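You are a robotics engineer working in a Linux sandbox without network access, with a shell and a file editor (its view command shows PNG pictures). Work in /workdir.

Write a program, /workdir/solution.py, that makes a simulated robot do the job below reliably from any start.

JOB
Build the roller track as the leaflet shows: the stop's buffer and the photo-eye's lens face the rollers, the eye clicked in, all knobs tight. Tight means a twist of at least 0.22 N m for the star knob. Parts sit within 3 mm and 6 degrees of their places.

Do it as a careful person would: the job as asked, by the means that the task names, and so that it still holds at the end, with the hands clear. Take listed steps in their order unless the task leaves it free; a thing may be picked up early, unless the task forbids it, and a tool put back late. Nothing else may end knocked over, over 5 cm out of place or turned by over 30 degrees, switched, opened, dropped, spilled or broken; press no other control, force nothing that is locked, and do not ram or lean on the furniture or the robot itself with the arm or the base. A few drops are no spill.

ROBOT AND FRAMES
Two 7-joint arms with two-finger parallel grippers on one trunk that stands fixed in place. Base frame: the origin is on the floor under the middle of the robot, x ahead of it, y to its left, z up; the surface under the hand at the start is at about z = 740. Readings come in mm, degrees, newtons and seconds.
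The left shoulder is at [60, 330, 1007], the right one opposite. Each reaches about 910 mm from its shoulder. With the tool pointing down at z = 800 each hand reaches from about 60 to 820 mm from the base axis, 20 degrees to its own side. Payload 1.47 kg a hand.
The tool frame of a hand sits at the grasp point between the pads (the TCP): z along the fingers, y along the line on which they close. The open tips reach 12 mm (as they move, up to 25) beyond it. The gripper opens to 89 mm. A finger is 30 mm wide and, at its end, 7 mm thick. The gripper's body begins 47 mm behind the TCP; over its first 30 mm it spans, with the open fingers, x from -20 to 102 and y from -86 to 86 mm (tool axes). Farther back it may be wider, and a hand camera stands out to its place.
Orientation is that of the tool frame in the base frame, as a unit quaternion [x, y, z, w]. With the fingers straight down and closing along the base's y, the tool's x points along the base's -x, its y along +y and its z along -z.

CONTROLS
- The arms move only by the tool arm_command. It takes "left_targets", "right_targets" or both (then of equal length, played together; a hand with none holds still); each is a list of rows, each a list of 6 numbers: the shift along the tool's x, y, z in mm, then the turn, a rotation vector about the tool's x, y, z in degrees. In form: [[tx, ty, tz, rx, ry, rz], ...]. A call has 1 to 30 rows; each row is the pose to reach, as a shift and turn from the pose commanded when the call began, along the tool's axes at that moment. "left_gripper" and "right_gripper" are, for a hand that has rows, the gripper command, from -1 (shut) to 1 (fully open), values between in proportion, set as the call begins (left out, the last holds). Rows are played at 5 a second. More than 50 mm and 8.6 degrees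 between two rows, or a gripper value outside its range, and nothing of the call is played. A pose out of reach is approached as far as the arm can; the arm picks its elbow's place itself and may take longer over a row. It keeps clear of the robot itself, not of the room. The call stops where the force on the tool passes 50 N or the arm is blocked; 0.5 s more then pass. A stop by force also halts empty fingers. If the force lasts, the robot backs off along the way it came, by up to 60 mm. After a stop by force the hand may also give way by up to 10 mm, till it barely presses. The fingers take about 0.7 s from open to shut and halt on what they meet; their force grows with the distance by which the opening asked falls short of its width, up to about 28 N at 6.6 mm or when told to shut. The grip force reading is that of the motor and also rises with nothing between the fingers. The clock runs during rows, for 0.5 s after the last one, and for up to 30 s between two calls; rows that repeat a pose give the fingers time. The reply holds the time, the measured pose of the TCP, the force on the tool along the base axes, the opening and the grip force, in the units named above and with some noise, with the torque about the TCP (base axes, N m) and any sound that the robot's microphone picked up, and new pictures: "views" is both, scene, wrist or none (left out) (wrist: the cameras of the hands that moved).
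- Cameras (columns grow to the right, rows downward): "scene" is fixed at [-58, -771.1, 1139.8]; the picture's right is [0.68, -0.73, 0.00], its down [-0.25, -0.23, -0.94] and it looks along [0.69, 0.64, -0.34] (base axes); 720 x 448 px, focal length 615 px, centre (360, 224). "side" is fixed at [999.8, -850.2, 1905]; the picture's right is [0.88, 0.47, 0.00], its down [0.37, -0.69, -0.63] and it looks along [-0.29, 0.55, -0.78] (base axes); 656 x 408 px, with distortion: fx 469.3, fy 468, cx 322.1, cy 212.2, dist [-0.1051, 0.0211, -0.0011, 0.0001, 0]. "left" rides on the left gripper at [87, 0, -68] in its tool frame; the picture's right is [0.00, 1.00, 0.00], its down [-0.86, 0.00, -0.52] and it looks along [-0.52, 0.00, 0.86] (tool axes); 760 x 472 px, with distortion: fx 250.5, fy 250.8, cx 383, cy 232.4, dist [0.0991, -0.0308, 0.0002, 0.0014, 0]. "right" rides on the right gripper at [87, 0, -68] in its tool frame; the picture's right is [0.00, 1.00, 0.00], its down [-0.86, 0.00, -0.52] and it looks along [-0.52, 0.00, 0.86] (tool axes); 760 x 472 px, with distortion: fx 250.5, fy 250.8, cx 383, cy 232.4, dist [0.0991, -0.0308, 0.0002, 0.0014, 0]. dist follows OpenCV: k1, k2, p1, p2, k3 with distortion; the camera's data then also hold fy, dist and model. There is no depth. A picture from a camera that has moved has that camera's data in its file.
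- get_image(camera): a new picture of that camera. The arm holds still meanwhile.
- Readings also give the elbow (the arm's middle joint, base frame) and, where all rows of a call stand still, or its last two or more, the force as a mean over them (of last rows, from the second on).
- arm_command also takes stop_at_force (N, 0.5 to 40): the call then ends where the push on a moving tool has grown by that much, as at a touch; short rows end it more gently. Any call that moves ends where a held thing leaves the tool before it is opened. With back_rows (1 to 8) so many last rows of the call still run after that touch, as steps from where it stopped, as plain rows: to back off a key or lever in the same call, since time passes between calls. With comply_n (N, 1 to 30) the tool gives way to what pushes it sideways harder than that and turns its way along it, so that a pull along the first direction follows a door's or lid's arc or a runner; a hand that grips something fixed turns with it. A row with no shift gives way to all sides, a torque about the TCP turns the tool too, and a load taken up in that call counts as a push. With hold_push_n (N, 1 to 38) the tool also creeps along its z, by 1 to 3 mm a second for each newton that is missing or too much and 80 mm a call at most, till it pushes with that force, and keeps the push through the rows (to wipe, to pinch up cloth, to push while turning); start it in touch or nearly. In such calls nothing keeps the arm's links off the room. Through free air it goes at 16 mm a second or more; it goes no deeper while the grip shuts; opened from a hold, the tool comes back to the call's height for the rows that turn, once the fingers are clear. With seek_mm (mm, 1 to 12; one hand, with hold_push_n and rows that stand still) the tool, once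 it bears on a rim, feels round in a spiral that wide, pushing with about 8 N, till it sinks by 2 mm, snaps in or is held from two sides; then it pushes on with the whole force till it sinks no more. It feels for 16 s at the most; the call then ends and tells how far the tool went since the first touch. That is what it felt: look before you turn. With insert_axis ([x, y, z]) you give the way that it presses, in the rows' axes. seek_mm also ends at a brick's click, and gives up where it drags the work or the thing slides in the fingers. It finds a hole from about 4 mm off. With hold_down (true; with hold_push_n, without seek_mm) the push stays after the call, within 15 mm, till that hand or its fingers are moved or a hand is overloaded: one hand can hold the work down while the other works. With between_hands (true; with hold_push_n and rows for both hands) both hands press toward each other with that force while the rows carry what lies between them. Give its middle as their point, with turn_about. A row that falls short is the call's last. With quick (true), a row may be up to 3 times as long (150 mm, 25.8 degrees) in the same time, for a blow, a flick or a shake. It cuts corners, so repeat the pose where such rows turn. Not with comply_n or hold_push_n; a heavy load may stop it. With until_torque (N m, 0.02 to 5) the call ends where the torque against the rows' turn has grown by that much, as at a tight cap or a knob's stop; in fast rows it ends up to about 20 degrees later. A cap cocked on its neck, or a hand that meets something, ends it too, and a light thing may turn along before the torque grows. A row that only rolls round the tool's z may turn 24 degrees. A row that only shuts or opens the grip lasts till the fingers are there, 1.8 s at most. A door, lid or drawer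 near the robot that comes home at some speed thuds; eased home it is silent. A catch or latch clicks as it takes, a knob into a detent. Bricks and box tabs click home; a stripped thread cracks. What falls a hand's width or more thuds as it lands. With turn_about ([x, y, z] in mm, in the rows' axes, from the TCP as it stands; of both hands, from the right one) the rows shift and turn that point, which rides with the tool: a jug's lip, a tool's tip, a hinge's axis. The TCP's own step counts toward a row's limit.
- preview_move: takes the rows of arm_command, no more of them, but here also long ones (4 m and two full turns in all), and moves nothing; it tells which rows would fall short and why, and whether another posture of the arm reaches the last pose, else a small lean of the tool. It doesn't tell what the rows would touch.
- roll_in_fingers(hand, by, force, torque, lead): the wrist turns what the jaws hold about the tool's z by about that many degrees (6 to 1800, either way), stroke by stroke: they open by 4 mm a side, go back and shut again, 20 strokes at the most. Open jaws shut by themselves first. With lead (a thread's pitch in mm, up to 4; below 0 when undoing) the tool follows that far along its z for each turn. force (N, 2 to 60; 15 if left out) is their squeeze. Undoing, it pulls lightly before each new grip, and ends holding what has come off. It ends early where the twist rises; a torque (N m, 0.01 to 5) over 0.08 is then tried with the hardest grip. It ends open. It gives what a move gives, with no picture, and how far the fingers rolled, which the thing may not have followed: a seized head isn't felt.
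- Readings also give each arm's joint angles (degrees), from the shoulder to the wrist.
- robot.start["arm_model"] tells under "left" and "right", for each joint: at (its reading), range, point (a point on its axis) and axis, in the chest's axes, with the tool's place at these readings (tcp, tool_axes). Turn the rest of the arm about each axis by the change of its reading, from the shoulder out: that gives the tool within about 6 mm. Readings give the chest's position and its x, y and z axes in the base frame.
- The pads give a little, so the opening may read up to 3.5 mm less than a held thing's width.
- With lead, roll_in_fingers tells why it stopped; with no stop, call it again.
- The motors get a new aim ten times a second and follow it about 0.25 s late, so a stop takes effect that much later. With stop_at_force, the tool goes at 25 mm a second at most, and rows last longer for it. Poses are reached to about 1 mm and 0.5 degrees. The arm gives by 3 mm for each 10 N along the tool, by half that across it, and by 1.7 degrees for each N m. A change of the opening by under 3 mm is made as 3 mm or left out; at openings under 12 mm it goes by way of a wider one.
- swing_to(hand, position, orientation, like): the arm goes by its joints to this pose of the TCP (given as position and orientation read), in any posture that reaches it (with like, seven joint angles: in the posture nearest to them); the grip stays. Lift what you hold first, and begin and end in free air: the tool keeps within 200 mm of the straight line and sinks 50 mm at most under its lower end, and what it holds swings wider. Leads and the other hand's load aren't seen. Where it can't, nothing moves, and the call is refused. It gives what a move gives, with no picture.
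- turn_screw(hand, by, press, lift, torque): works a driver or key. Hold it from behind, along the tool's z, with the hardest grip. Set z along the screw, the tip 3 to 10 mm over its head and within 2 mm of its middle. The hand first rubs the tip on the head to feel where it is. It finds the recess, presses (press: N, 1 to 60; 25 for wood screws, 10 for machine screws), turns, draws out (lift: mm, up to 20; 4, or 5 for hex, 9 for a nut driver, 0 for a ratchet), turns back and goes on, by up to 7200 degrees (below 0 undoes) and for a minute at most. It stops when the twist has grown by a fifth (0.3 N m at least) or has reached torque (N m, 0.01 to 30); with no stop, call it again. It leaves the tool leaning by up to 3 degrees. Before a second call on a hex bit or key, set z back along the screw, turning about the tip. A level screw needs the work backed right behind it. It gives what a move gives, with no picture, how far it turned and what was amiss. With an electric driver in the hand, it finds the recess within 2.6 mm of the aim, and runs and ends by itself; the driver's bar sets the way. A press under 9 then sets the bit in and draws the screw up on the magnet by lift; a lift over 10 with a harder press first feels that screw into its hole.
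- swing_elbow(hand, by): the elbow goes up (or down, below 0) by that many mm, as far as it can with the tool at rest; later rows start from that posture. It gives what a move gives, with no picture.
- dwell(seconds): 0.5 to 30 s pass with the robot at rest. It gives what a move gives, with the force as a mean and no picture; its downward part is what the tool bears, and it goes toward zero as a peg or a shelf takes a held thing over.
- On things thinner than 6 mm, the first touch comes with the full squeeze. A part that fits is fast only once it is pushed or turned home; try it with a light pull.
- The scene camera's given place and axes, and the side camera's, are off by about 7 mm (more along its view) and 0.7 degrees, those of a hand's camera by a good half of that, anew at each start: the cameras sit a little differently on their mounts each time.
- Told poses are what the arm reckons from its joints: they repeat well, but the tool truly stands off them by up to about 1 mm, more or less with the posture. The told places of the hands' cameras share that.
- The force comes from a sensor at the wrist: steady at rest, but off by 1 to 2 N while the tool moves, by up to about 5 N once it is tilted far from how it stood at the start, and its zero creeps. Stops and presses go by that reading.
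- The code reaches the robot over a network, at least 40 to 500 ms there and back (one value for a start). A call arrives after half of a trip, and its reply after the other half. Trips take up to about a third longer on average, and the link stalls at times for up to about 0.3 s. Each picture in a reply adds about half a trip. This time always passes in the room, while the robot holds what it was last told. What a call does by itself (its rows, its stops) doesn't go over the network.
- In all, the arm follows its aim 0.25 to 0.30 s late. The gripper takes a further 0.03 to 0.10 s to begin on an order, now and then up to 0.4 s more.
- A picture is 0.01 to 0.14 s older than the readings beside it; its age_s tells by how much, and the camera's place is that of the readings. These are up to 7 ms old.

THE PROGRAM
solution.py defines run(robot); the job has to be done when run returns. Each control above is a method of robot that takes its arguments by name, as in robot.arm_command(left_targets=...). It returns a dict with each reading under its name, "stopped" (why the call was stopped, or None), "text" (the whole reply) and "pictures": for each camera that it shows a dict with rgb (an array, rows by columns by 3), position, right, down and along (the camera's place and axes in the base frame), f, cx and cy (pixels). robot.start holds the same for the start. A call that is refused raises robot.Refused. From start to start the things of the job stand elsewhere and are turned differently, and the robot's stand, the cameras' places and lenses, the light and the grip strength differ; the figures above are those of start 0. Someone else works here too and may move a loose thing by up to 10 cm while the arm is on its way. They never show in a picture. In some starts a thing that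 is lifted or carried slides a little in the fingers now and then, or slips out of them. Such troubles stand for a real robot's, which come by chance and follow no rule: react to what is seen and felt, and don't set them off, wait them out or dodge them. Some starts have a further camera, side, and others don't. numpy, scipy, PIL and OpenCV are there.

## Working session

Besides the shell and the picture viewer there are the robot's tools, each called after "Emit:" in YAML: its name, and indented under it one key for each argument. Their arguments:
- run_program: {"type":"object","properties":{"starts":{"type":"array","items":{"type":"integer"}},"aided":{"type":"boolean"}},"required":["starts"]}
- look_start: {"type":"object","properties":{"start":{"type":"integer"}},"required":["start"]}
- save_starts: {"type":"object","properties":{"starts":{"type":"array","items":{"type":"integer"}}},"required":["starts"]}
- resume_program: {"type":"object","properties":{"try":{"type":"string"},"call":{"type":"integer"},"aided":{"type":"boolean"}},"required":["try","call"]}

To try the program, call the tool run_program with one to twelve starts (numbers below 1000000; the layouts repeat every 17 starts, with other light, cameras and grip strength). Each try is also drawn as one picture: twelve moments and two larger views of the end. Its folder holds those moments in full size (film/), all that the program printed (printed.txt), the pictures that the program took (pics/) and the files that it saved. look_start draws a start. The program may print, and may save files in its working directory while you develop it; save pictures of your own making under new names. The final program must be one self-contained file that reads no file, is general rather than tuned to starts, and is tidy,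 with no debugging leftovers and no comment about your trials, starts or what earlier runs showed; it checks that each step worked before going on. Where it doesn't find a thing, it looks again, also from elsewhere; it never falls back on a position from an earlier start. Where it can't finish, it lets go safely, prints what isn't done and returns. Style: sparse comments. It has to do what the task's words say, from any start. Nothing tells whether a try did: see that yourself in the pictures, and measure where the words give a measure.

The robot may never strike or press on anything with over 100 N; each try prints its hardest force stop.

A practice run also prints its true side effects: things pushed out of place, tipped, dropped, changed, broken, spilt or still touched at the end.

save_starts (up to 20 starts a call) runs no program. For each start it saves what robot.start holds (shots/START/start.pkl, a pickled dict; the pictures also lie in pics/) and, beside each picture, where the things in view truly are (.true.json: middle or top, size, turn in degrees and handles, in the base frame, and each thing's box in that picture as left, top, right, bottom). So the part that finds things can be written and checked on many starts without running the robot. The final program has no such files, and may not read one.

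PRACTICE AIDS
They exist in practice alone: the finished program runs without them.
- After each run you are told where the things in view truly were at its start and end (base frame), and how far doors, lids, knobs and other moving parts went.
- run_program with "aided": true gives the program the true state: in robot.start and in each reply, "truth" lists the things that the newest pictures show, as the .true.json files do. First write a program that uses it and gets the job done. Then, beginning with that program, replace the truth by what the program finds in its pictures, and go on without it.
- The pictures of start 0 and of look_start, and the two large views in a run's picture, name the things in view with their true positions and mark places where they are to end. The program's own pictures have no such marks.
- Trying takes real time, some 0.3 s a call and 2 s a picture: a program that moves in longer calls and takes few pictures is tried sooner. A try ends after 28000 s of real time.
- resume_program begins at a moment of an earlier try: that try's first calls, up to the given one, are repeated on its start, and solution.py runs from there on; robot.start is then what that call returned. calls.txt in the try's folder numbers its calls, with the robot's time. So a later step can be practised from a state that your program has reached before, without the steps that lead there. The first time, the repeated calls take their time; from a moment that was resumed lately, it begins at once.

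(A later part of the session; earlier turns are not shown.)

```bash
cd /workdir && cat src/d_arm.py src/e_plan.py; cat dev/build.py
```

```text
# ---------------------------------------------------------------- arms

UPPER_ARM, FOREARM, WRIST = (293.0, 52.5), (342.5, 77.5), (247.0, 76.0)
FULL_OPEN = 88.7


class Arm:
    def __init__(self, robot, name):
        self.robot, self.name = robot, name
        self.side = 1 if name == "left" else -1
        self.signs = np.array([-self.side, 1] * 3 + [-self.side])
        self.shoulder = np.add(robot.start["chest position"], robot.start["arm_model"][name]["point"][0])
        self.mount, self.bench_tone = np.eye(4), USUAL_BENCH
        self.read(robot.start)
        self.aim, self.readings, self.opening, self.idle_force = self.pose, 1, FULL_OPEN, self.force
        self.load, self.held, self.load_width = None, None, 0.0
        self.load_seen, self.clicked = False, False

    def read(self, reply):
        self.reply = reply
        self.pose = shift(reply[self.name + "_position"])
        self.pose[:3, :3] = Rotation.from_quat(reply[self.name + "_orientation"]).as_matrix()
        self.joints = np.array(reply[self.name + "_joint angles"]) * self.signs
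        self.width = reply[self.name + "_gripper_width"]
        self.force = np.array(reply.get(self.name + "_mean force", reply[self.name + "_force"]), float)
        self.torque = np.array(reply[self.name + "_wrist_torque"], float)

    def solve(self, poses):
        """Joint angles with the arm in the plane of the tool's axis, and the reach that is left."""
        axis = poses[..., :3, 2]
        flange = poses[..., :3, 3] - WRIST[0] * axis - self.shoulder
        out = unit(flange - dot(flange, axis)[..., None] * axis)
        wrist = flange - WRIST[1] * out
        upper, fore = np.hypot(*UPPER_ARM), np.hypot(*FOREARM)
        span = np.clip(norm(wrist), 100, upper + fore - 0.1)
        back = np.degrees(np.arccos((upper ** 2 + span ** 2 - fore ** 2) / (2 * upper * span))
                          + np.arctan2(UPPER_ARM[1], UPPER_ARM[0]))
        ahead = np.degrees(np.arccos((fore ** 2 + span ** 2 - upper ** 2) / (2 * fore * span))
                           + np.arctan2(FOREARM[1], FOREARM[0]))
        pitch = np.degrees(np.arctan2(norm(wrist[..., :2]), wrist[..., 2]))
        bend = np.degrees(np.arctan2(dot(wrist, out), dot(wrist, axis)))
        joints = [bearing(wrist), pitch - back, 0 * span, back + ahead, 0 * span, bend - ahead,
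                  angle_about(axis, out, poses[..., :3, 0])]
        return np.stack(joints, axis=-1), upper + fore - norm(wrist)

    def strain(self, poses):
        """How awkward the poses are for the arm; infinite where it cannot take them."""
        joints, spare = self.solve(poses)
        across = np.cross(Z, unit((poses[..., :3, 3] - self.shoulder) * [1, 1, 0]))
        sideways, roll = np.abs(dot(poses[..., :3, 2], across)), np.abs(joints[..., 6])
        fine = (spare > 4) & (joints[..., 3] < 168) & (sideways < 0.7) & (roll < 150)
        fine &= poses[..., 1, 3] * self.side > -230
        cost = (np.maximum(30 - spare, 0) / 12) ** 2 + (roll / 125) ** 4 + (sideways / 0.4) ** 2
        return np.where(fine, cost + (np.maximum(20 - joints[..., 5], 0) / 30) ** 2, np.inf)

    def in_reach(self, pose):
        """The pose, drawn toward the shoulder as far as needed."""
        inward = unit((self.shoulder - pose[:3, 3]) * [1, 1, 0])
        while self.solve(pose)[1] < 4 and dot(self.shoulder - pose[:3, 3], inward) > 300:
            pose = shift(3 * inward) @ pose
        return pose

    def hull(self):
        """Points on the hand and its load, in the tool's frame."""
        points = hand_points(round(self.width / 10) * 10, 3)
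        return np.vstack(points + ((apply(self.held, self.load.kind.cloud),) if self.load else ()))

    def send(self, rows, **options):
        options[self.name + "_gripper"] = float(np.clip(2 * self.opening / FULL_OPEN - 1, -1, 1))
        options[self.name + "_targets"] = np.round(rows, 3).tolist()
        try:
            self.read(self.robot.arm_command(**options))
        except self.robot.Refused as refusal:
            log("  refused", refusal)  # dev
            raise Setback("a move was refused")
        self.clicked |= "snap" in self.reply["text"] or "click" in self.reply["text"]
        for l in self.reply["text"].split("\n"):  # dev
            if "heard" in l or "out of reach" in l or "clear" in l: log("  text", l[:150])  # dev
        return self.reply["stopped"]

    def expect(self, pose=None):
        """Keeps track of the commanded pose, which stops and short reaches reset unseen."""
        if pose is None or "out of reach" in self.reply["text"] and norm((pose - self.pose)[:3, 3]) > 2:
            self.aim, self.readings = self.pose, 1
        elif norm(self.force - self.idle_force) > 4:
            self.aim = pose
        else:
            self.readings = min(self.readings + 1, 6) if norm((pose - self.pose)[:3, 3]) < 2.5 else 1
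            self.aim = blend(pose, self.pose, 1 / self.readings)

    def follow(self, poses, **options):
        """Plays the poses as rows; tells whether all were played."""
        for first in range(0, len(poses), 30):
            batch = poses[first:first + 30]
            steps = [inv(self.aim) @ pose for pose in batch]
            if self.send([np.r_[step[:3, 3], rotvec_of(step)] for step in steps], **options):
                self.expect()
                log("  stop", self.name, self.reply["stopped"][:110], self.pose[:3, 3], self.force)  # dev
                return False
            self.expect(batch[-1])
        return True

    def line(self, start, goal, step):
        count = int(max(norm((goal - start)[:3, 3]) / step, norm(rotvec_of(inv(start) @ goal)) / 8)) + 1
        return [blend(start, goal, (i + 1) / count) for i in range(count)]

    def move(self, goal, step=40, rest=1, **options):
        return self.follow(self.line(self.aim, goal, step) + [goal] * rest, **options)

    def confirm(self, goal, tolerance):
        if norm((goal - self.pose)[:3, 3]) > tolerance:
            raise Setback("the hand did not get there")

    def grip(self, opening, rows=2):
        self.opening = opening
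        self.follow([self.aim] * rows)

    def lower(self, goal, force, slow_at=()):
        """Goes down until it meets that force, slowly near the given heights over the goal."""
        start, poses = self.aim, []
        total = height = max(norm((goal - start)[:3, 3]), 0.1)
        while height > 0:
            height -= 1.5 if any(-3 < height - h < 6 for h in slow_at) else 4.5
            poses.append(blend(goal, start, max(height, 0) / total))
        free = self.follow(poses, stop_at_force=force)
        if free and norm((self.aim - self.pose)[:3, 3]) > 2:
            self.ease()
        return free

    def lift(self, height):
        """Goes up slowly; tells whether the load came along without resisting."""
        return self.lower(self.in_reach(raised(self.aim, height)), 14)

    def ease(self):
        """Takes back the push with which the hand bears on something."""
        self.move(self.pose, 5)

    def look(self):
        self.follow([self.aim], views="wrist")
        self.idle_force = self.force
        snapshot("look")  # dev
        return View(self, self.reply["pictures"][self.name])

    def sweep(self, start, goal):
        """A straight way that turns the hand the way round that its last joint allows."""
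        (lean0, yaw0), (lean1, yaw1) = lean_and_yaw(start), lean_and_yaw(goal)
        here, there = self.solve(np.array([start, goal]))[0]
        expected = (there - here) @ [1, 0, 0, 0, 0, 0, -1]
        yaw = expected + wrap(yaw1 - yaw0 - expected)
        travel = (goal - start)[:3, 3]
        count = int(max(norm(travel) / 38, (abs(yaw) + norm(lean1 - lean0)) / 8)) + 1
        return [shift(start[:3, 3] + travel * s) @ turn(lean0 + (lean1 - lean0) * s)
                @ turn(Z * (yaw0 + yaw * s)) @ DOWN for s in np.linspace(0, 1, count + 1)[1:]]

    def swing(self, goal):
        """Goes to a pose in free air and takes the elbow-up posture there."""
        with suppress(self.robot.Refused):
            self.read(self.robot.swing_to(
                hand=self.name, position=goal[:3, 3].tolist(),
                orientation=Rotation.from_matrix(goal[:3, :3]).as_quat().tolist(),
                like=(self.solve(goal)[0] * self.signs).tolist()))
            self.expect()

    def raise_elbow(self):
        """Rows let the elbow drift sideways, which would bring a joint to its end."""
        if abs(self.joints[2]) > 30:
            log("  elbow", self.name, self.joints.round())  # dev
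            with suppress(self.robot.Refused):
                self.read(self.robot.swing_elbow(hand=self.name, by=300))
                self.expect(self.aim)
        if abs(self.joints[2]) > 65:
            log("  elbow flipped", self.name, self.joints.round())  # dev
            high = self.in_reach(raised(self.aim, max(1040 - self.aim[2, 3], 0)))
            if self.move(high):
                self.swing(high)

    def home(self):
        return tool_pose([370, 400 * self.side, 1000], 180, 15)


# ---------------------------------------------------------------- room to move

GRID, GRID_CORNER, GRID_SHAPE = 2.0, np.array([0.0, -900.0]), (900, 650)
HAND_BOXES = (((-24, -52, -100), (24, 52, -46)), ((-38, -54, -150), (38, 54, -100)), ((-48, -48, -290), (48, 48, -150)),
              ((-63, -20, -133), (-30, 20, -88)), ((30, -7, -140), (90, 7, -90)), ((70, -17, -104), (112, 17, -62)))
FINGER_STEPS = ((15, 7, 0, 11), (15, 12.5, 11, 38), (14, 21, 38, 50), (14, 33, 50, 62), (8, 50, 62, 95))
LEAST_PLAY, HOVER, REGRASP_COST = 3.5, 60.0, 7.0

Move = namedtuple("Move", "cost body arm grasp source target final")


def skin(low, high, step):
    axes = [np.linspace(a, b, int((abs(b - a) - 0.1) / step) + 2) for a, b in zip(low, high)]
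    points = np.array(list(product(*axes)))
    return points[((points == low) | (points == high)).any(1)]


@lru_cache(None)
def hand_points(width, play):
    """Points on the fingers, open by that much on each side of the width, and on the rest of the hand."""
    tip, inner = tip_length(width), width / 2
    steps = [skin((-half, side * inner, tip - high), (half, side * (inner + play + thick), tip - low), 7.6 + low / 7)
             for half, thick, low, high in FINGER_STEPS for side in (-1, 1)]
    return np.vstack(steps[:4]), np.vstack(steps[4:] + [skin(*box, 17 if box[0][2] > -200 else 32) for box in HAND_BOXES])


class Relief:
    """The heights of the things on the bench, widened by 0, 2, 6 and 12 mm."""

    def __init__(self, bodies):
        self.heights = np.zeros(GRID_SHAPE, np.float32)
        solids = [apply(body.pose, solid) for body in bodies for solid in body.kind.shape.solids]
        for solid in sorted(solids, key=lambda points: points[:, 2].max()):
            paint(self.heights, (solid[:, :2] - GRID_CORNER) / GRID, float(solid[:, 2].max() - BENCH))
        self.layers = cv2.merge([grown(self.heights, radius) for radius in (0, 1, 3, 6)])

    def gaps(self, poses, points):
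        """For each pose and widening, the least height of the points over the things."""
        gaps = [np.zeros((0, 4))]
        for first in range(0, len(poses), 300):
            rows = np.float32(shift(-GRID_CORNER, -BENCH) @ poses[first:first + 300])
            x, y, z = (rows[:, i] @ np.float32(np.c_[points, np.ones(len(points))].T) for i in range(3))
            under = cv2.remap(self.layers, x / GRID, y / GRID, cv2.INTER_NEAREST)
            gaps.append(np.stack([(z - under[..., i]).min(1) for i in range(4)], axis=1))
        return np.vstack(gaps)

    def crowding(self, tools, width, play=LEAST_PLAY):
        """How tight it is for the hand at these poses; infinite where it would touch something."""
        fingers, bulk = (self.gaps(tools, points) for points in hand_points(width, play))
        cost = (fingers < [3, 1.5, 1.5, 1.5]) @ [1, 5, 1.5, 0.3] + (bulk < [0, 0, 3, 10]) @ [0, 0, 6, 1.5]
        return np.where((fingers[:, 0] > 1.5) & (bulk[:, 1] > 2), cost, np.inf)


def grasp_options(arms, kind, pose, relief, rise, most=12):
    """For each arm and grasp of the part at this pose: the cost, and the twin of the pose to use."""
    tools = pose @ kind.twins @ kind.grasps[:, None]
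    steep = tools[..., 2, 2] < -0.48
    costs = np.full((len(arms),) + steep.shape, np.inf)
    for arm, cost in zip(arms, costs):
        strain = np.maximum(arm.strain(tools[steep]), arm.strain(raised(tools[steep], rise)))
        cost[steep] = strain + (tools[steep][:, 2, 1] / 0.3) ** 2
        cost[cost > np.sort(cost, axis=1)[:, :most][:, -1:]] = np.inf
    for width in np.unique(kind.widths):
        chosen = np.isfinite(costs).any(0) & (kind.widths == width)[:, None]
        costs[:, chosen] += relief.crowding(tools[chosen], width)
    return costs.min(2).ravel(), costs.argmin(2).ravel()


def free_places(arms, kind, rests, relief, bench, taken):
    """Poses in which the part can be put down on the bench for a new grasp."""
    blocked = np.ones(GRID_SHAPE, np.uint8)
    paint(blocked, (bench[:, :2] - GRID_CORNER) / GRID, 0)
    for footprint in taken:
        paint(blocked, (footprint[:, :2] - GRID_CORNER) / GRID, 1)
    from_edge = cv2.distanceTransform(1 - blocked, cv2.DIST_L2, 3) * GRID
    room = cv2.distanceTransform((relief.heights == 0).astype(np.uint8), cv2.DIST_L2, 3) * GRID
    spots = np.array(list(product(range(280, 780, 15), range(-540, 541, 15))), float)
    distances = np.array([norm(spots - arm.shoulder[:2]) for arm in arms])
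    merit = (np.minimum(sample(room, (spots - GRID_CORNER) / GRID)[0], 80)
             - 0.15 * np.clip(distances.max(0) - 620, 0, 250) - 0.4 * np.maximum(distances.min(0) - 600, 0))
    spots, places = spots[np.argsort(-merit)], []
    for rest in rests:
        upright = is_upright(kind, rest)
        for yaw in [0] if upright else range(0, 360, 45):
            footprint = apply(turn(Z * yaw) @ rest, kind.cloud)[:, :2]
            cells = (spots[:, None] + footprint - GRID_CORNER) / GRID
            free = spots[(sample(room, cells).min(1) > 14) & (sample(from_edge, cells).min(1) > 12)]
            for _ in range(16 if upright else 8):
                if len(free):
                    places.append(shift(free[0], 0) @ turn(Z * yaw) @ rest)
                    free = free[norm(free - free[0]) > 75]
    return places


def plan_move(arms, body, goals, relief, places=(), later=None, skew=0):
    """The first move of the cheapest way to one of the goals, with new grasps at the given places.

    With the relief of a later time, the part is only put aside for then. With a skew, the
    closing fingers turn it by that angle."""
    kind, count = body.kind, len(body.kind.grasps)
    handling = (kind.costs + body.wariness).ravel() + REGRASP_COST
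    skewed = about(body.middle(), turn(Z * skew)) @ body.pose
    start, start_twins = grasp_options(arms, kind, skewed, relief, HOVER)
    ends = [grasp_options(arms, kind, goal, later or relief, kind.entry + 12) for goal in goals]
    ends += [grasp_options(arms, kind, place, later or relief, HOVER, 4) for place in places]
    costs, twins = map(np.array, zip(*ends))
    to_go = np.r_[np.zeros(len(goals)), np.full(len(places), np.inf)]
    for _ in range(3):
        to_go = np.minimum(to_go, (costs + handling + (costs + to_go[:, None]).min(0)).min(1))
    totals = start + handling + costs + to_go[:, None]
    totals[:len(goals)] += np.inf if later or skew else 0
    end, choice = np.unravel_index(totals.argmin(), totals.shape)
    return Move(totals[end, choice], body, arms[choice // count], choice % count,
                inv(body.pose) @ skewed @ kind.twins[start_twins[choice]],
                [*goals, *places][end] @ kind.twins[twins[end, choice]], end < len(goals))


import sys,glob,re
mode=sys.argv[1]; extra=sys.argv[2:]
src=''.join(open(f).read() for f in sorted(glob.glob('/workdir/src/*.py')))
if mode=='final':
    src='\n'.join(l for l in src.split('\n') if not l.endswith('# dev'))
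    src=src.replace(' as refusal:',':').replace('          self.survey()','        self.survey()')
    open('/workdir/solution.py','w').write(src.rstrip()+'\n')
else:
    src=open('/workdir/dev/head.py').read()+src+''.join(open(f).read() for f in extra)
    open('/workdir/dev/sol.py','w').write(src)
    if mode=='dev': open('/workdir/solution.py','w').write(src+open('/workdir/dev/tail.py').read())
```

```bash
cd /workdir && sed -n 1,380p src/f_job.py
```

```text
# ---------------------------------------------------------------- the job

FRAME_SLACK, ASKEW_SLACK = [3, 3, 0.4, 0.06, 0.06, 1.5], [8, 8, 8, 8, 8, 10]
STOP_TORQUE, PROOF_TORQUE, PITCH, KNOB_WIDTH = 0.36, 0.3, 1.25, 37.3
TRIES, PERCHES = 10, (30, 66)
SEARCH_OFFSETS = ((0, 0, 0), (0, 0, 0), (0.9, 0, 0), (-0.9, 0, 0), (0, 0.9, 0), (0, -0.9, 0), (0, 0, 0.5), (0, 0, -0.5),
                  (1.3, 1.3, 0), (-1.3, -1.3, 0), (1.3, -1.3, 0), (-1.3, 1.3, 0),
                  (2.4, 0, 0), (-2.4, 0, 0), (0, 2.4, 0), (0, -2.4, 0))


class Unfinished(Exception):
    """The job cannot be finished."""


def cheapest(moves):
    return min(moves, key=lambda move: move.cost)


class Job:
    def __init__(self, robot):
        self.arms = [Arm(robot, name) for name in ("left", "right")]
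        self.bodies, self.frame, self.bench, self.taken = [], None, None, []
        self.working, self.move, self.step = None, None, 0

    def loose(self, *kinds):
        return [body for body in self.bodies if body.kind in kinds and body.seat is None]

    def missing(self, kind):
        return kind.count - sum(body.kind is kind for body in self.bodies)

    def others(self, body):
        return [other for other in self.bodies if other is not body]

    def relief(self, without=None):
        return Relief(self.others(without))

    # ------------------------------------------------------------ getting about

    def route(self, arm, goal):
        """A way to the goal that keeps the hand and its load clear of everything."""
        relief, points, margin = self.relief(arm.load), arm.hull(), 24 if arm.load else 12
        best, best_gap = None, -np.inf
        for inward, height in product((0, 70, 140, 220), range(800, 1085, 25)):
            corners = []
            for pose in (arm.aim, goal):
                pull = inward * unit((arm.shoulder - pose[:3, 3]) * [1, 1, 0]) * (pose[0, 3] > 560)
                corners.append(arm.in_reach(shift(pull + Z * max(height - pose[2, 3], 0)) @ pose))
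            across = [arm.in_reach(pose) for pose in arm.sweep(*corners)]
            fine = np.array([blend(a, b, s) for a, b in zip(corners[:1] + across, across) for s in (0.3, 0.65, 1)])
            slopes = np.array([blend(a, b, s) for a, b in zip((arm.aim, goal), corners) for s in np.arange(1, 9) / 8])
            floor = relief.gaps(np.array([arm.aim, goal]), points)[:, 0].min()
            gap = min(relief.gaps(fine, points)[:, 3].min() - margin,
                      (fine[:, 2] @ np.c_[points, np.ones(len(points))].T).min() - BENCH - 48,
                      relief.gaps(slopes, points)[:, 0].min() - min(floor, 5) + 1)
            if gap > best_gap:
                best_gap, best = gap, [pose for a, b in zip(corners[:1] + across, across) for pose in arm.line(a, b, 45)]
                if norm((corners[0] - arm.aim)[:3, 3]) > 2:
                    best = arm.line(arm.aim, corners[0], 35) + corners[:1] + best
                if norm((corners[1] - goal)[:3, 3]) > 2:
                    best = best + corners[1:] + arm.line(corners[1], goal, 25)
            if gap > 0:
                break
        log("  route", arm.name, goal[:3, 3], "inward", inward, "height", height, "gap", best_gap, len(best))  # dev
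        if best_gap < -3 - margin:
            raise Setback("there is no clear way")
        return best + [goal]

    def travel(self, arm, goal, opening=FULL_OPEN):
        if self.working not in (None, arm):
            self.park(self.working)
        self.working = arm
        if not arm.load:
            arm.opening = opening
        arm.raise_elbow()
        arrived = arm.follow(self.route(arm, goal))
        self.check_load(arm)
        if not arrived:
            raise Setback("the hand was stopped on its way")
        arm.confirm(goal, 15)

    def park(self, arm):
        self.travel(arm, arm.home())
        if abs(arm.joints[2]) > 15:
            arm.swing(arm.home())

    def check_load(self, arm):
        if arm.load:
            arm.load.pose = arm.pose @ arm.held
            if abs(arm.width - arm.load_width) > 4:
                raise Setback(f"the {arm.load.kind.name} slipped out")

    # ------------------------------------------------------------ looking

    def overview(self, arm, extra=False):
        side = arm.side
        if extra:
            return [tool_pose([260, 480 * side, 930], 180, 5), tool_pose([480, 560 * side, 920], 180 + 30 * side, 25),
                    tool_pose([720, 480 * side, 900], 180, 35), tool_pose([330, 150 * side, 930], 180 - 60 * side, 10)]
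        return [tool_pose([500, 400 * side, 950], 180, 25), tool_pose([650, 400 * side, 950], 180, 33),
                tool_pose([470, 130 * side, 960], 180 - 20 * side, 25)]

    def frame_view(self, arm, place):
        x, y, side = place[0], place[1], arm.side
        return [tool_pose([x - 40, y + 60 * side, 940], 90 * side, 10),
                tool_pose([x - 40, y + 120 * side, 940], -90 * side, 10),
                tool_pose([x, y + 40 * side, 930], 180 - 25 * side, 25),
                tool_pose([x + 50, y + 100 * side, 915], 180 - 25 * side, 30)]

    def tour(self, arm, poses):
        """Pictures from those of the poses that the hand can get to."""
        views, relief = [], self.relief(arm.load)
        points = arm.hull() if arm.load else np.vstack(hand_points(FULL_OPEN, 3))
        for pose in map(arm.in_reach, poses):
            with suppress(Setback):
                gap = relief.gaps(pose[None], points)[0, 3]
                self.travel(arm, arm.in_reach(raised(pose, max(12 - gap, 0))))
                views.append(arm.look())
        return views

    def survey(self):
        views = []
        for arm in self.arms:
            arm.swing(arm.home())
            views.append(arm.look())
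        for arm in self.arms:
            views += self.tour(arm, self.overview(arm))
            places = [pose[:3, 3] for pose in frame_hunches(views)] or [(500, 0)]
            views += self.tour(arm, self.frame_view(arm, places[0]))
        for arm in self.arms[::-1]:
            if not self.find_frame(views):
                views += self.tour(arm, self.overview(arm, True))
        if not self.find_frame(views):
            raise Unfinished("the track frame was not found")
        x, y = self.frame.pose[:2, 3]
        behind = (np.array([x + 100, y - 400]), np.array([x + 600, y + 400]))
        self.bodies += find(LEAFLET, views, self.bodies, None, 1, behind)
        self.bodies += find(RACK, views, self.bodies, None, 1)
        self.find_parts(views)
        for arm in self.arms[::-1]:
            if any(self.missing(kind) for kind in PARTS):
                views += self.tour(arm, self.overview(arm, True))
                self.find_parts(views)
        for body in self.loose(*PARTS):
            body.oriented = body.oriented or orient(body, views, self.bodies)
            refit(body, nearest_views(views, body.middle()) or views, self.bodies, resting_slack(body.kind))
        for body in self.bodies: log("have", body.kind.name, body.middle(), bearing(body.pose[:, 0]))  # dev

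    def find_frame(self, views):
        guesses = [] if self.frame else [Body(FRAME, pose) for pose in frame_hunches(views)]
        guesses.sort(key=lambda body: -fit(body, views, [], resting_slack(), (20, 14, 10, 7)))
        for guess in guesses:
            calibrate(guess, views)
            frame = max((Body(FRAME, guess.pose @ change) for change in FRAME_LOOKALIKES),
                        key=lambda body: fit(body, views, [], FRAME_SLACK, (4, 2.5, 2)))
            score = calibrate(frame, views)
            log("frame", score, frame.pose[:3, 3], bearing(frame.pose[:, 0]))  # dev
            if score > 0.62:
                self.frame, self.bodies = frame, [frame]
                break
            uncalibrate(views)
        return self.frame is not None

    def find_parts(self, views):
        self.bench = bench_outline(views)
        for kind in PARTS:
            if self.missing(kind):
                usual = kind.rests[:2 if kind in (STEEL, RUBBER) else 1]
                self.bodies += find(kind, views, self.bodies, self.bench, self.missing(kind), rests=usual)

    def locate(self, body, views):
        """Brings a loose part's pose up to date; gives how well it fits the pictures."""
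        before, others = body.pose, self.others(body)
        score = refit(body, views, others, resting_slack())
        if score < 0.3:
            body.pose = before
        area, thorough = around(body.middle(), 130), len(views) > 1
        for rival in find(body.kind, views, others, self.bench, 1, area, thorough=thorough) if score < 0.62 else ():
            better = refit(rival, views, others, resting_slack())
            log("  rival", body.kind.name, score, better, rival.middle() - body.middle())  # dev
            if better > max(score + 0.08, 0.5):
                body.pose, body.oriented, score = rival.pose, rival.oriented, better
        return score

    def inspect(self, place):
        """Looks at a place from three sides and locates the loose parts that lie there."""
        arm = min(self.arms, key=lambda arm: norm(arm.shoulder - place))
        ahead = shift(place[:2], 0) @ turn(Z * bearing(place - arm.shoulder))
        views = self.tour(arm, [ahead @ tool_pose([-50 - abs(yaw) / 3, -1.3 * yaw, 895], 180 + yaw, 22)
                                for yaw in (-50, 0, 50)])
        for body in self.loose(*PARTS):
            near = nearest_views(views, body.middle())
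            if near and norm(apply(body.pose, body.kind.cloud)[:, :2] - place[:2]).min() < 140:
                before = body.middle()  # dev
                self.locate(body, near)
                log("  inspected", body.kind.name, body.middle(), body.middle() - before)  # dev
        return views

    def search(self, kind, near=None):
        """Looks for a missing part near the given place, then all over the bench, and at last on top of things."""
        def spotted(views, area=WORK_AREA, rests=None):
            for slack in (None, ASKEW_SLACK) if views else ():
                for body in find(kind, views, self.bodies, self.bench, 1, area, rests, slack, thorough=True):
                    log("search", kind.name, body.middle(), rotvec_of(body.pose).round(), slack, refit(Body(kind, body.pose), nearest_views(views, body.middle()), self.bodies, FRAME_SLACK))  # dev
                    self.bodies.append(body)
                    body.oriented = body.oriented or orient(body, views, self.bodies)
                    return True
            log("search", kind.name, "nothing")  # dev
            return False

        every_view = [] if near is None else self.inspect(near)
        if every_view and spotted(every_view, around(near, 260)):
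            return
        for arm in sorted(self.arms, key=lambda arm: arm is not self.working):
            for poses in (self.overview(arm), self.frame_view(arm, self.frame.pose[:3, 3]), self.overview(arm, True)):
                new = self.tour(arm, poses)
                every_view += new
                if spotted(new):
                    return
        spotted(every_view, rests=[raised(rest, height) for rest in kind.rests for height in PERCHES])

    def look_for(self, body):
        if body in self.bodies:
            self.bodies.remove(body)
            self.search(body.kind, body.middle())

    def place_frame(self, pose):
        self.frame.pose = levelled(pose)
        for body in self.bodies:
            if body.seat is not None:
                body.pose = self.frame.pose @ body.seat

    def find_frame_again(self):
        arm, before = self.working, self.frame.pose
        views = self.tour(arm, [tool_pose(before[:3, 3] + [-60, 60 * arm.side, 250], 180 + yaw, 20) for yaw in (-40, 0, 40)])
        trials = [(0.5, before)]
        guesses = [before] + frame_hunches(views, around(before[:3, 3], 330)) if views else []
        for pose in [guess for guess in guesses if guess[:, 0] @ before[:, 0] > 0]:
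            for reaches in ((20, 14), (10, 7), (4, 2.5, 2)):
                self.place_frame(pose)
                score, pose = fit(self.frame, views, self.bodies, resting_slack(), reaches), self.frame.pose
            trials.append((score, pose))
        score, pose = max(trials, key=lambda trial: trial[0])
        log("frame again", score, (inv(before) @ pose)[:3, 3], rotvec_of(inv(before) @ pose))  # dev
        self.place_frame(pose)

    def track_frame(self, view):
        """Refines the frame's place, and gives it as this view shows it."""
        before = self.frame.pose
        if len(view.visible_edges(self.frame, self.bodies)[0]) < 40:
            return before
        score = fit(self.frame, [view], self.bodies, FRAME_SLACK, (8, 4, 2.5, 2))
        log("  frame", score, (inv(before) @ self.frame.pose)[:3, 3], rotvec_of(inv(before) @ self.frame.pose))  # dev
        if score < 0.45:
            self.frame.pose = before
            self.find_frame_again()
            raise Setback("the frame was not where it had been")
        seen = self.frame.pose
        self.place_frame(seen)
        return seen

    def is_reversed(self, body, view):
        """Tells whether the part's marks show it the other way round than it was taken to be."""
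        before = body.pose
        if body.kind is EYE and orient(body, [view], self.bodies):
            body.oriented = True
        else:
            body.pose = before
        return norm(rotvec_of(inv(before) @ body.pose)) > 90

    def measure_load(self, arm):
        """Finds how the part sits between the fingers; gives the picture."""
        view = arm.look()
        self.check_load(arm)
        body = arm.load
        score = fit_in_hand(body, view, apply(arm.pose, Z * (tip_length(arm.load_width) - 6)))
        log("  load", score, body.middle() - apply(arm.pose @ arm.held, body.kind.middle), rotvec_of(inv(arm.pose) @ body.pose @ inv(arm.held)))  # dev
        arm.load_seen = score > 0.5
        if not arm.load_seen:
            body.pose = arm.pose @ arm.held
        backward = arm.load_seen and self.is_reversed(body, view)
        arm.held = inv(arm.pose) @ body.pose
        if backward:
            raise Setback(f"the {body.kind.name} is held the wrong way round")
        return view

    def identify(self, body):
        """Looks at a part from its corners until it is known which way round it lies."""
        views, relief = [], self.relief()
        for yaw in bearing(body.pose[:, 1]) + np.array([45, 225, 135, 315, 0, 180, 90, 270]):
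            options = [(arm, shift(body.middle()) @ turn(Z * yaw) @ tool_pose([back, 0, height], 0, lean))
                       for arm in self.arms for back, height, lean in
                       ((0, 70, 0), (0, 70, -15), (30, 90, 0), (-60, 90, -15), (-170, 80, 60))]
            costs = [arm.strain(pose) + relief.crowding(pose[None], FULL_OPEN, 10)[0] for arm, pose in options]
            arm, pose = options[np.argmin(costs)]
            new = self.tour(arm, [pose]) if np.isfinite(min(costs)) else []
            views += new
            if new and self.locate(body, views) < 0.4:
                self.look_for(body)
                raise Setback(f"the {body.kind.name} was not where it had been")
            if new and orient(body, views, self.bodies):
                body.oriented = True
                return

    # ------------------------------------------------------------ handling

    def widest_play(self, body, tool, width):
        relief = self.relief(body)
        least = relief.crowding(tool[None], width)[0]
        for play in (14, 9, 6):
            if width + 2 * play < FULL_OPEN and relief.crowding(tool[None], width, play)[0] <= least + 0.5 < np.inf:
                return play
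        return LEAST_PLAY

    def pick(self, move):
        arm, body, kind = move.arm, move.body, move.body.kind
        grasp, width = kind.grasps[move.grasp], kind.widths[move.grasp]
        planned, self.move = body.pose @ move.source @ grasp, move
        self.travel(arm, raised(planned, HOVER))
        view, lost = arm.look(), False
        score = -1  # dev
        if not view.is_screened(body, self.bodies):
            score = self.locate(body, [view])
            lost = score < 0.3
            if score > 0.45:
                self.is_reversed(body, view)
        tool = body.pose @ move.source @ grasp
        log("  seen", kind.name, score, (tool - planned)[:3, 3], rotvec_of(tool @ inv(planned)))  # dev
        if lost or norm((tool - planned)[:3, 3]) > 12 or norm(rotvec_of(inv(planned) @ tool)) > 10:
            self.move = None
            if lost:
                self.look_for(body)
            raise Setback(f"the {kind.name} was not where it had been")
        arm.opening = width + 2 * self.widest_play(body, tool, width)
        arm.move(raised(tool, 40), rest=2)
        if not arm.lower(tool, 7):
            raise Setback("the fingers met something")
        arm.confirm(tool, 3.5)
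        before = body.pose
        score = self.locate(body, [arm.look()])
        log("  close", score, (body.pose - before)[:3, 3], rotvec_of(body.pose @ inv(before)))  # dev
        if score > 0.5 and norm(body.middle() - apply(before, kind.middle)) > 12:
            raise Setback(f"the {kind.name} is no longer between the fingers")
        body.pose = before
        arm.grip(0, 3)
        log("  gripped", arm.width, (arm.pose - tool)[:3, 3], arm.force)  # dev
        if abs(arm.width - width + 1) > 3:
            raise Setback(f"the fingers missed the {kind.name}")
        arm.load, arm.held, arm.load_width = body, inv(grasp), width
        on_frame = apply(body.pose, kind.cloud)[:, 2].min() > BENCH + 20
        free = arm.lift(kind.entry + 10 if on_frame else 15)
        mischief(self, arm)  # dev
        self.check_load(arm)
        if not free:
            self.let_go(arm)
            raise Setback(f"the {kind.name} is stuck")

    def let_go(self, arm):
        body, closing = arm.load, arm.pose[:3, 1]
        body.pose = arm.pose @ arm.held
        arm.load = None
        arm.grip(arm.load_width + 2 * min(6, self.widest_play(body, arm.pose, arm.load_width)))
        arm.move(arm.in_reach(shift(45 * unit(Z - closing * closing[2])) @ arm.aim), 15, 0)

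    def put_down(self, arm, place):
        self.travel(arm, raised(place @ inv(arm.held), HOVER))
        self.measure_load(arm)
        tool = place @ inv(arm.held)
        arm.move(raised(tool, 45))
        arm.lower(raised(tool, -12), 4, (12,))
        self.check_load(arm)
        log("  put down", (arm.pose - tool)[:3, 3], arm.force)  # dev
        if arm.pose[2, 3] - tool[2, 3] > 8:
            self.measure_load(arm)
            if arm.load_seen and arm.load.middle()[2] > apply(place, arm.load.kind.middle)[2] + 8:
                self.taken.append(apply(place, arm.load.kind.cloud))
                raise Setback("the place is not free")
        body = arm.load
        self.let_go(arm)
        body.pose = shift(body.middle()[:2] - apply(place, body.kind.middle)[:2], 0) @ place
        if not arm.load_seen:
```

```bash
cd /workdir && sed -n 380,740p src/f_job.py
```

```text
        if not arm.load_seen:
            self.look_for(body)
        elif body.toppled():
            self.inspect(body.middle())

    def set_aside(self, arm):
        """Puts the load on a free place that the present grasp allows."""
        body, relief = arm.load, self.relief(arm.load)
        places = np.array([place @ twin for place in self.staging_places(body, relief, True)
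                           for twin in (EYE.flips if body.kind is EYE else body.kind.twins)]).reshape(-1, 4, 4)
        tools = places @ inv(arm.held)
        costs = np.maximum(arm.strain(tools), arm.strain(raised(tools, HOVER))) + (tools[:, 2, 1] / 0.15) ** 2
        costs += 6 * (1 + tools[:, 2, 2]) + 15 * np.array([Body(body.kind, place).toppled() for place in places])
        costs += 9 * (norm(tools[:, :2, 3] - arm.pose[:2, 3]) < 30)
        best = np.argsort(costs)[:300]
        costs = costs[best] + relief.crowding(raised(tools[best], 6), arm.load_width)
        if not np.isfinite(costs).any():
            raise Setback(f"there is no place for the {body.kind.name}")
        self.put_down(arm, places[best[costs.argmin()]])

    def line_up(self, arm, seat):
        """Brings the load over its seat; gives the tool's pose for seating it."""
        kind, entry = arm.load.kind, arm.load.kind.entry
        tool = self.frame.pose @ seat @ inv(arm.held)
        heights = [entry + 12] * 3
        if norm((tool - arm.aim)[:2, 3]) > 25:
            over_studs = STUD_TOP + 15 - apply(seat, kind.cloud)[:, 2].min()
            choices = np.linspace(max(over_studs, entry + 32), entry + 20, 6)
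            heights[:0] = [height for height in choices if np.isfinite(arm.strain(raised(tool, height)))][:1]
        for height in heights:
            planned = tool
            if norm((planned - arm.aim)[:2, 3]) > 25:
                self.travel(arm, raised(planned, height))
            else:
                arm.move(raised(planned, height), 15)
            tool = self.track_frame(self.measure_load(arm)) @ seat @ inv(arm.held)
            if not arm.load_seen and (height == heights[-1] or kind.length.any()):
                raise Setback(f"the {kind.name} is not held as it should be")
            moved, turned = norm((tool - planned)[:3, 3]), norm(rotvec_of(inv(tool) @ planned))
            if moved > 4 or turned > 4:
                room = self.relief(arm.load).crowding(raised(tool, 3)[None], arm.load_width, 1)[0]
                if turned > 20 or not np.isfinite(room + arm.strain(raised(tool, entry + 6))):
                    raise Setback(f"the {kind.name} has slid too far in the fingers")
            elif height == heights[-1]:
                break
        arm.move(raised(tool, entry + 6), 15)
        self.check_load(arm)
        arm.confirm(raised(tool, entry + 6), 3.5)
        log("  above", inv(self.frame.pose)[:3, :3] @ (arm.pose - tool)[:3, 3], rotvec_of(arm.pose @ inv(tool)))  # dev
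        return tool

    def click_in(self, arm):
        """Pushes down ever harder until the load is heard to snap in."""
        touch = arm.aim
        for depth in range(10, 50, 4):
            if arm.clicked or (arm.force - arm.idle_force)[2] > 36:
                break
            arm.move(raised(touch, -depth), 4, 3)
            log("  pushed", depth, arm.pose[2, 3] - touch[2, 3], arm.force, arm.clicked)  # dev
        arm.ease()
        return arm.clicked

    def insert(self, arm, seat):
        body, kind = arm.load, arm.load.kind
        for x, y, yaw in SEARCH_OFFSETS:
            tool, arm.clicked = self.line_up(arm, shift(x, y, 0) @ seat @ turn(seat[2, :3] * yaw)), False
            arm.lower(raised(tool, -6), 6, (kind.entry + 6, 6))
            left = arm.pose[2, 3] - tool[2, 3]
            log("  lowered", (x, y, yaw), "left", left, "of", kind.entry, inv(self.frame.pose)[:3, :3] @ (arm.pose - tool)[:3, 3], arm.force, arm.torque)  # dev
            self.check_load(arm)
            if not -4.5 < left < kind.caught and abs(left - kind.entry) > 3:
                self.measure_load(arm)
                left = body.middle()[2] - apply(self.frame.pose @ seat, kind.middle)[2]
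            if -4.5 < left < kind.caught and (kind is not EYE or self.click_in(arm)):
                return
            self.check_load(arm)
            if not arm.lift(max(kind.entry + 8 - left, 8)):
                break
        raise Setback(f"the {kind.name} does not go in")

    def sits(self, arm, body, seat):
        """Looks for the part at its seat and over it; gives how well it was seen, and whether it is seated."""
        for rise in (0, 40):
            if rise:
                arm.move(arm.in_reach(raised(arm.aim, rise)))
            view = arm.look()
            goal, trials = self.track_frame(view) @ seat, []
            for height in (0, 0.5 * body.kind.entry, body.kind.entry):
                if not trials or trials[0][0] < 0.62:
                    body.pose = raised(goal, height)
                    score = refit(body, [view], self.bodies, [3, 3, 3, 2, 2, 12 if body.kind is KNOB else 2])
                    trials.append((score - 0.1 * (height > 0), body.pose))
            score, body.pose = max(trials, key=lambda trial: trial[0])
            off, askew = norm(body.middle() - apply(goal, body.kind.middle)), norm(rotvec_of(inv(goal) @ body.pose))
            log("  verify", body.kind.name, score, body.middle() - apply(goal, body.kind.middle), rotvec_of(inv(goal) @ body.pose))  # dev
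            if score > 0.42 and off < 3 and askew < 5:
                return score, True
        return score, False

    def mount(self, move, seat):
        arm, body = move.arm, move.body
        self.insert(arm, inv(self.frame.pose) @ move.target)
        self.let_go(arm)
        body.step, body.seat = self.step, seat
        score, seated = self.sits(arm, body, seat)
        if seated or body.kind is EYE:
            body.pose = self.frame.pose @ seat
            return
        body.step = body.seat = self.move = None
        if score < 0.42:
            self.look_for(body)
        raise Setback(f"the {body.kind.name} does not sit right")

    # ------------------------------------------------------------ knobs

    def best_stroke(self, knob):
        """The arm, grasp, first yaw and angle with which the knob is turned quickest."""
        relief, yaws, strokes = self.relief(knob), np.arange(0, -360, -4), []
        for arm, lean in product(self.arms, (0, 8, 15, 22, 30)):
            grasp = tool_pose((0, 0, 22), 0, lean) @ shift(0, 0, 8 - tip_length(KNOB_WIDTH))
            tools = np.array([shift(knob.pose[:3, 3]) @ turn(Z * yaw) @ grasp for yaw in yaws])
            fine = np.isfinite(arm.strain(raised(tools, 25)) + relief.crowding(raised(tools, -7), KNOB_WIDTH, 5))
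            for first in np.nonzero(fine & ~np.roll(fine, 1))[0]:
                angle = 4 * np.roll(fine, -first).argmin() - 8
                pace = angle / (5 + abs(angle) / (20 if lean else 60)) * (1 + 0.1 * (arm is self.working))
                strokes += [(pace, arm, grasp, yaws[first] - 2, angle)] * int(angle > 20)
        if not strokes:
            raise Setback("the star knob is out of reach")
        return max(strokes, key=lambda stroke: stroke[0])[1:]

    def holds_twist(self, arm, grasp):
        """Grips the knob anew and twists it slowly; tells whether it bears the proof torque."""
        def twist():
            return (arm.torque - np.cross((arm.pose @ inv(grasp) - arm.pose)[:3, 3], arm.force) / 1000)[2]

        arm.grip(KNOB_WIDTH + 10, 3)
        idle = twist()
        arm.grip(0, 3)
        for _ in range(12):
            arm.move(arm.aim @ inv(grasp) @ turn(-2 * Z) @ grasp, rest=2)
            log("  twist", twist() - idle, arm.force, arm.torque)  # dev
            if twist() - idle > PROOF_TORQUE:
                return True
        return False

    def tighten(self, knob):
        arm, grasp, yaw, angle = self.best_stroke(knob)
        log("  strokes", arm.name, lean_and_yaw(grasp)[0], yaw, angle)  # dev
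        quick = 23.5 if grasp[2, 2] < -0.999 else 8

        def start():
            return shift(knob.pose[:3, 3]) @ turn(Z * yaw) @ grasp

        def turned(pose, a, b, step):
            count = int(np.ceil(abs(b - a) / step))
            return [pose @ inv(grasp) @ turn(-Z * t) @ grasp for t in np.linspace(a, b, count + 1)[1:]]

        def turned_since(pose):
            return (20 - bearing((grasp @ inv(pose) @ arm.pose @ inv(grasp))[:, 0])) % 360 - 20

        self.travel(arm, raised(start(), 35), KNOB_WIDTH + 14)
        self.track_frame(arm.look())
        arm.move(raised(start(), 25))
        if not arm.lower(start(), 7):
            raise Setback("the fingers met something")
        for _ in range(int(3600 / angle) + 2):
            arm.confirm(start(), 4)
            arm.grip(0)
            if arm.width < 20:
                knob.step = knob.seat = None
            if abs(arm.width - KNOB_WIDTH) > 3.5:
                raise Setback("the fingers missed the star knob")
            arm.move(raised(arm.aim, -1.2), rest=0)
            first = arm.aim
            fast = np.clip((knob.seat[2, 3] - KNOB_TIGHT - 1) / PITCH * 360, 0, angle)
            stopped = not arm.follow(turned(first, 0, fast, quick) + turned(first, fast, angle, 8), until_torque=STOP_TORQUE)
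            tight = stopped and self.holds_twist(arm, grasp)
            reached = turned_since(first)
            log("  turned", reached, knob.seat[2, 3] - reached / 360 * PITCH, arm.width, arm.force, arm.torque, tight)  # dev
            arm.grip(KNOB_WIDTH + 10, 1)
            knob.seat = shift(knob.seat[:2, 3], max(KNOB_TIGHT, knob.seat[2, 3] - reached / 360 * PITCH))
            knob.pose = self.frame.pose @ knob.seat
            if tight:
                arm.move(arm.in_reach(raised(arm.aim, 40)), 15, 0)
                home = shift(knob.seat[:2, 3], KNOB_TIGHT)
                if knob.seat[2, 3] < KNOB_TIGHT + 1 or self.sits(arm, knob, home)[1]:
                    knob.seat, knob.pose = home, self.frame.pose @ home
                    return
                raise Setback("the star knob binds above its seat")
            arm.follow(turned(arm.aim, 0, -reached, quick) + [start()])
        raise Setback("the star knob does not get tight")

    # ------------------------------------------------------------ steps

    def staging_places(self, body, relief, every_rest=False):
        kind = body.kind
        rests = kind.rests if every_rest else [kind.resting(np.eye(4))]
        if body.pose[2, 2] < 0.9 and kind is EYE:
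            rests = rests + [kind.resting(body.pose)]
        return free_places(self.arms, kind, rests, relief, self.bench, self.taken)

    def choose_move(self, kind, goal):
        reliefs = {body: self.relief(body) for body in self.loose(kind)}
        best = cheapest(plan_move(self.arms, body, [goal], relief) for body, relief in reliefs.items())
        for every_rest, skews in ((False, [0]), (True, [0, 15, -15, 28, -28] if kind is EYE else [0])):
            for (body, relief), skew in product(reliefs.items(), skews):
                if best.cost > (1000 if every_rest else 2 * REGRASP_COST + 4):
                    places = self.staging_places(body, relief, every_rest)
                    best = cheapest([best, plan_move(self.arms, body, [goal], relief, places, skew=skew)])
        return best

    def shift_to(self, body, rest):
        """Moves a loose part to any other free place, where it is let go in the given pose."""
        places = free_places(self.arms, body.kind, [rest], self.relief(), self.bench, self.taken)
        move = places and plan_move(self.arms, body, places, self.relief(body))
        if not move or not np.isfinite(move.cost):
            return False
        log("shift", body.kind.name, move.arm.name, move.cost, move.target[:3, 3])  # dev
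        self.pick(move)
        self.put_down(move.arm, move.target)
        return True

    def free_up(self, kind):
        """Tips over a part that lies the wrong way up, or else clears a neighbour away from it."""
        for body in self.loose(kind):
            if kind.brink is not None and body.toppled() and self.shift_to(body, kind.brink):
                return
        pairs = [(cdist(apply(body.pose, kind.cloud), apply(other.pose, other.kind.cloud)).min(), other)
                 for body in self.loose(kind) for other in self.loose(*PARTS) if other is not body]
        for distance, other in sorted(pairs, key=lambda pair: pair[0]):
            if distance < 50 and self.shift_to(other, other.kind.resting(other.pose)):
                return
        body = self.loose(kind)[0]
        self.look_for(body)
        raise Setback(f"the {kind.name} cannot be gripped")

    def make_room(self):
        """Puts aside the parts that could no longer be gripped once this step is done."""
        kind, seat = STEPS[self.step]
        coming = Body(kind, self.frame.pose @ seat)
        for later_kind, later_seat in dict(STEPS[self.step + 1:]).items():
            for body in self.loose(later_kind):
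                now, later = self.relief(body), Relief(self.others(body) + [coming])
                costs = [(grasp_options(self.arms, later_kind, body.pose, relief, HOVER)[0]
                          + np.tile(later_kind.costs, 2)).min() for relief in (now, later)]
                if costs[1] > costs[0] + REGRASP_COST:
                    move = plan_move(self.arms, body, [self.frame.pose @ later_seat], now,
                                     self.staging_places(body, later), later)
                    log("aside", later_kind.name, costs, move.cost, move.target[:3, 3])  # dev
                    if np.isfinite(move.cost):
                        self.pick(move)
                        self.put_down(move.arm, move.target)

    def advance(self, kind, seat):
        """Makes one move toward mounting a part."""
        if not self.loose(kind):
            self.search(kind)
        if not self.loose(kind):
            raise Setback(f"no {kind.name} was found")
        for body in self.loose(kind):
            if not body.oriented:
                self.identify(body)
        move = self.choose_move(kind, self.frame.pose @ seat)
        log("move", kind.name, seat[:3, 3], move.arm.name, "cost", move.cost, "from", move.body.middle(), "to", move.target[:3, 3], "lean", norm(lean_and_yaw(move.target @ kind.grasps[move.grasp])[0]))  # dev
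        if not np.isfinite(move.cost):
            self.free_up(kind)
        elif move.final and not move.body.oriented:
            self.shift_to(move.body, kind.resting(move.body.pose))
        else:
            self.pick(move)
            self.mount(move, seat) if move.final else self.put_down(move.arm, move.target)
        self.move = None

    def do_step(self):
        kind, seat = STEPS[self.step]
        if kind is STOP:
            self.make_room()
        for _ in range(6):
            mounted = [body for body in self.bodies if body.step == self.step]
            if mounted:
                return self.tighten(mounted[0]) if kind is KNOB else None
            self.advance(kind, seat)
        raise Setback(f"the {kind.name} cannot be brought to its seat")

    def empty_hand(self):
        """Puts down what the working hand holds and lifts it clear; gives a part that it has lost."""
        arm = self.working
        body = arm.load
        if body:
            arm.grip(0, 3)
            body.pose = arm.pose @ arm.held
            if abs(arm.width - arm.load_width) < 4:
                return self.set_aside(arm) if arm.lift(body.kind.entry + 10) else self.let_go(arm)
            arm.load = None
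        arm.grip(min(arm.width + 8 * (arm.opening == 0), FULL_OPEN))
        arm.move(arm.in_reach(raised(arm.aim, 50)), 15, 0)
        return body

    def recover(self):
        move, self.move = self.move, None
        held = self.working.load
        if move:
            grasps = move.body.kind.grasps
            alike = np.einsum("gij,ij->g", grasps[:, :3, :3], grasps[move.grasp, :3, :3]) > 2.99
            move.body.wariness[self.arms.index(move.arm)] += 1 + 2 * alike
        lost = self.empty_hand()
        if lost:
            self.look_for(lost)
        elif move and not held and move.body in self.loose(*PARTS):
            self.look_for(move.body) if move.body.wariness.max() > 3 else self.inspect(move.body.middle())

    def build(self):
        first = resume(self)  # dev
        if first is None:  # dev
          self.survey()
        while self.step < len(STEPS):
            snapshot("step")  # dev
            for attempt in range(TRIES):
                try:
                    if attempt:
                        self.recover()
                    self.do_step()
                    break
                except Setback as setback:
                    trouble = setback
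                    log("SETBACK", setback); print(self.step, setback)  # dev
            else:
                raise Unfinished(trouble)
            self.step += 1

    def retire(self):
        """Leaves the hands empty and clear of the work."""
        arm = self.working
        for _ in range(3):
            with suppress(Setback):
                if self.step < len(STEPS):
                    self.empty_hand()
                return self.park(arm)
        with suppress(Setback):
            if arm.load:
                arm.lower(raised(arm.aim, BENCH - arm.aim[2, 3]), 4)
                self.let_go(arm)
            arm.move(arm.in_reach(raised(arm.aim, max(1000 - arm.aim[2, 3], 0))))


def run(robot):
    job = Job(robot)
    JOB[:] = [job]  # dev
    try:
        job.build()
    except (Unfinished, Setback) as trouble:
        print(f"Stopped, as {trouble}. Not done:", ", ".join(kind.name for kind, _ in STEPS[job.step:]))
    if job.working:
        job.retire()
```

```bash
cd /workdir && dev/lv 021_start182 120 200 | head -90; ls runs/021_start182 | head; grep -n "have" runs/021_start182/*.txt | head -30
```

```text
121 close 0.72 [0.66 0.09 0.05] [ 0. -0.01 -0.06]
122 gripped 26.00 [-0.41 -0. 0.12] [-0.14 -0.13 0.6 ]
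125 load 0.70 [ 0.52 -0.08 0.32] [0.01 0.35 0.11]
127 put down [ 0.41 -0.12 0.7 ] [-0.2 -0.1 -0.6]
129 move end stop [152. 0. 25.7] right cost 9.10 from [349.78 82.56 773.01] to [526.45 -33.67 765.7 ] lean 8.00
131 seen end stop 0.88 [ 0.12 -0.17 0.01] [-0.01 0. 0.11]
134 close 0.87 [-0.04 0.51 0. ] [-0. 0. -0.03]
135 gripped 23.90 [0.45 0.37 0.85] [-0.33 0.03 0.39]
138 load 0.88 [-0.51 -0.03 -0.17] [-0.01 -0.04 0.09]
140 load 0.85 [-0.11 -0.06 -0.2 ] [-0. -0.19 0.02]
142 lowered (0, 0, 0) left 0.89 of 36 [-0.45 -0.21 0.89] [-0.3 -0.2 -1.3] [0.01 0.05 0.03]
145 verify end stop 0.93 [0.18 0.32 0.67] [-0.11 -0.11 0.11]
145 move photo-eye [118. 126.8 50.5] right cost 25.09 from [ 554.05 -429.28 750.21] to [325. 165. 740.] lean 60.00
147 seen photo-eye 0.84 [ 1.1 0.9 -0.01] [-0. 0. -0.05]
150 close 0.03 [0. 0. 0.] [-0. 0. -0.]
151 gripped 0.00 [-0.11 -0.24 0.15] [0.23 0.26 0.23]
151 SETBACK the fingers missed the photo-eye
159 inspected guide rail [ 640.65 -359.92 749.05] [0.19 0.23 0.05]
159 inspected photo-eye [ 494.25 -406.11 750.02] [-60.89 22.26 -0.17]
159 inspected star knob [ 443.63 -341.77 754.86] [-0.09 0.94 0. ]
168 move photo-eye [118. 126.8 50.5] right cost 25.36 from [ 494.16 -406.23 750.03] to [310. 210. 740.] lean 52.00
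170 seen photo-eye 0.89 [ 1.33 0.81 -0.02] [-0. 0. 0.08]
173 close 0.00 [0. 0. 0.] [-0. -0. -0.]
174 gripped 30.00 [-0.28 0.09 0.26] [ 0.32 0.72 -0.21]
178 load 0.99 [ 0.06 0.39 -4.22] [-0.02 -0.15 0.04]
180 put down [ 0.95 0.67 -3.04] [0.1 0.2 0.5]
182 move photo-eye [118. 126.8 50.5] left cost 7.40 from [311.05 210.59 763. ] to [650.02 10.29 790.5 ] lean 0.00
185 seen photo-eye 0.90 [0.27 0.81 0. ] [ 0. -0. -0.29]
188 close 0.78 [-0.43 0.94 0. ] [-0. -0. -0.08]
189 gripped 30.00 [ 0.78 -0.19 -0.16] [-0.05 0.06 0.07]
192 load 0.93 [-0.16 0.32 -0.08] [-0.03 -1.24 0.02]
194 load 0.95 [-0.17 0.18 -0.09] [-0.06 -0.26 0.06]
196 lowered (0, 0, 0) left 0.41 of 10 [-1.12 1.64 0.41] [2.4 1.3 1. ] [ 0.02 -0.04 0.03]
197 pushed 10 -0.50 [-4.09 5.33 14. ] False
198 text heard: snap
198 pushed 14 -1.20 [-3.5 5.56 16.35] True
calls.txt
film
film.png
log.txt
pics
printed.txt
rec.pkl
solution.py
state.pkl
runs/021_start182/log.txt:63:[33 69] have track frame [537.11 119.8  805.89] -85.45
runs/021_start182/log.txt:64:[33 69] have leaflet [791.78  99.95 873.03] -0.04
runs/021_start182/log.txt:65:[33 69] have roller rack [598.64 436.4  758.36] 5.42
runs/021_start182/log.txt:66:[33 69] have rubber roller [794.5  511.67 760.22] 172.99
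runs/021_start182/log.txt:67:[33 69] have steel roller [479.16 424.65 770.65] 5.35
runs/021_start182/log.txt:68:[33 69] have steel roller [658.25 441.9  770.75] 5.50
runs/021_start182/log.txt:69:[33 69] have steel roller [538.8  430.36 770.78] 5.41
runs/021_start182/log.txt:70:[33 69] have steel roller [598.51 436.06 770.82] 5.45
runs/021_start182/log.txt:71:[33 69] have end stop [349.78  82.56 773.01] 4.36
runs/021_start182/log.txt:72:[33 69] have guide rail [ 473.8  -187.72  749.27] 176.73
runs/021_start182/log.txt:73:[33 69] have guide rail [ 465.21 -109.37  749.1 ] 4.63
runs/021_start182/log.txt:74:[33 69] have photo-eye [ 554.05 -429.28  750.21] 14.67
runs/021_start182/log.txt:75:[33 69] have star knob [ 732.08 -257.55  754.9 ] 0.00
runs/021_start182/log.txt:76:[33 69] have star knob [ 443.72 -342.71  754.86] 0.00
runs/021_start182/log.txt:77:[33 69] have star knob [ 566.72 -265.04  754.89] 0.00
runs/021_start182/log.txt:78:[33 69] have star knob [ 367.73 -405.23  754.8 ] 0.00
runs/021_start182/log.txt:79:[33 69] have spacer [ 654.22 -111.04  756.03] 0.00
runs/021_start182/log.txt:80:[33 69] have spacer [ 299.18 -183.76  756.02] -0.00
runs/021_start182/log.txt:81:[33 69] have spacer [296.97 -21.59 756.  ] 0.00
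runs/021_start182/log.txt:82:[33 69] have spacer [351.53 -49.77 756.  ] -0.00
```

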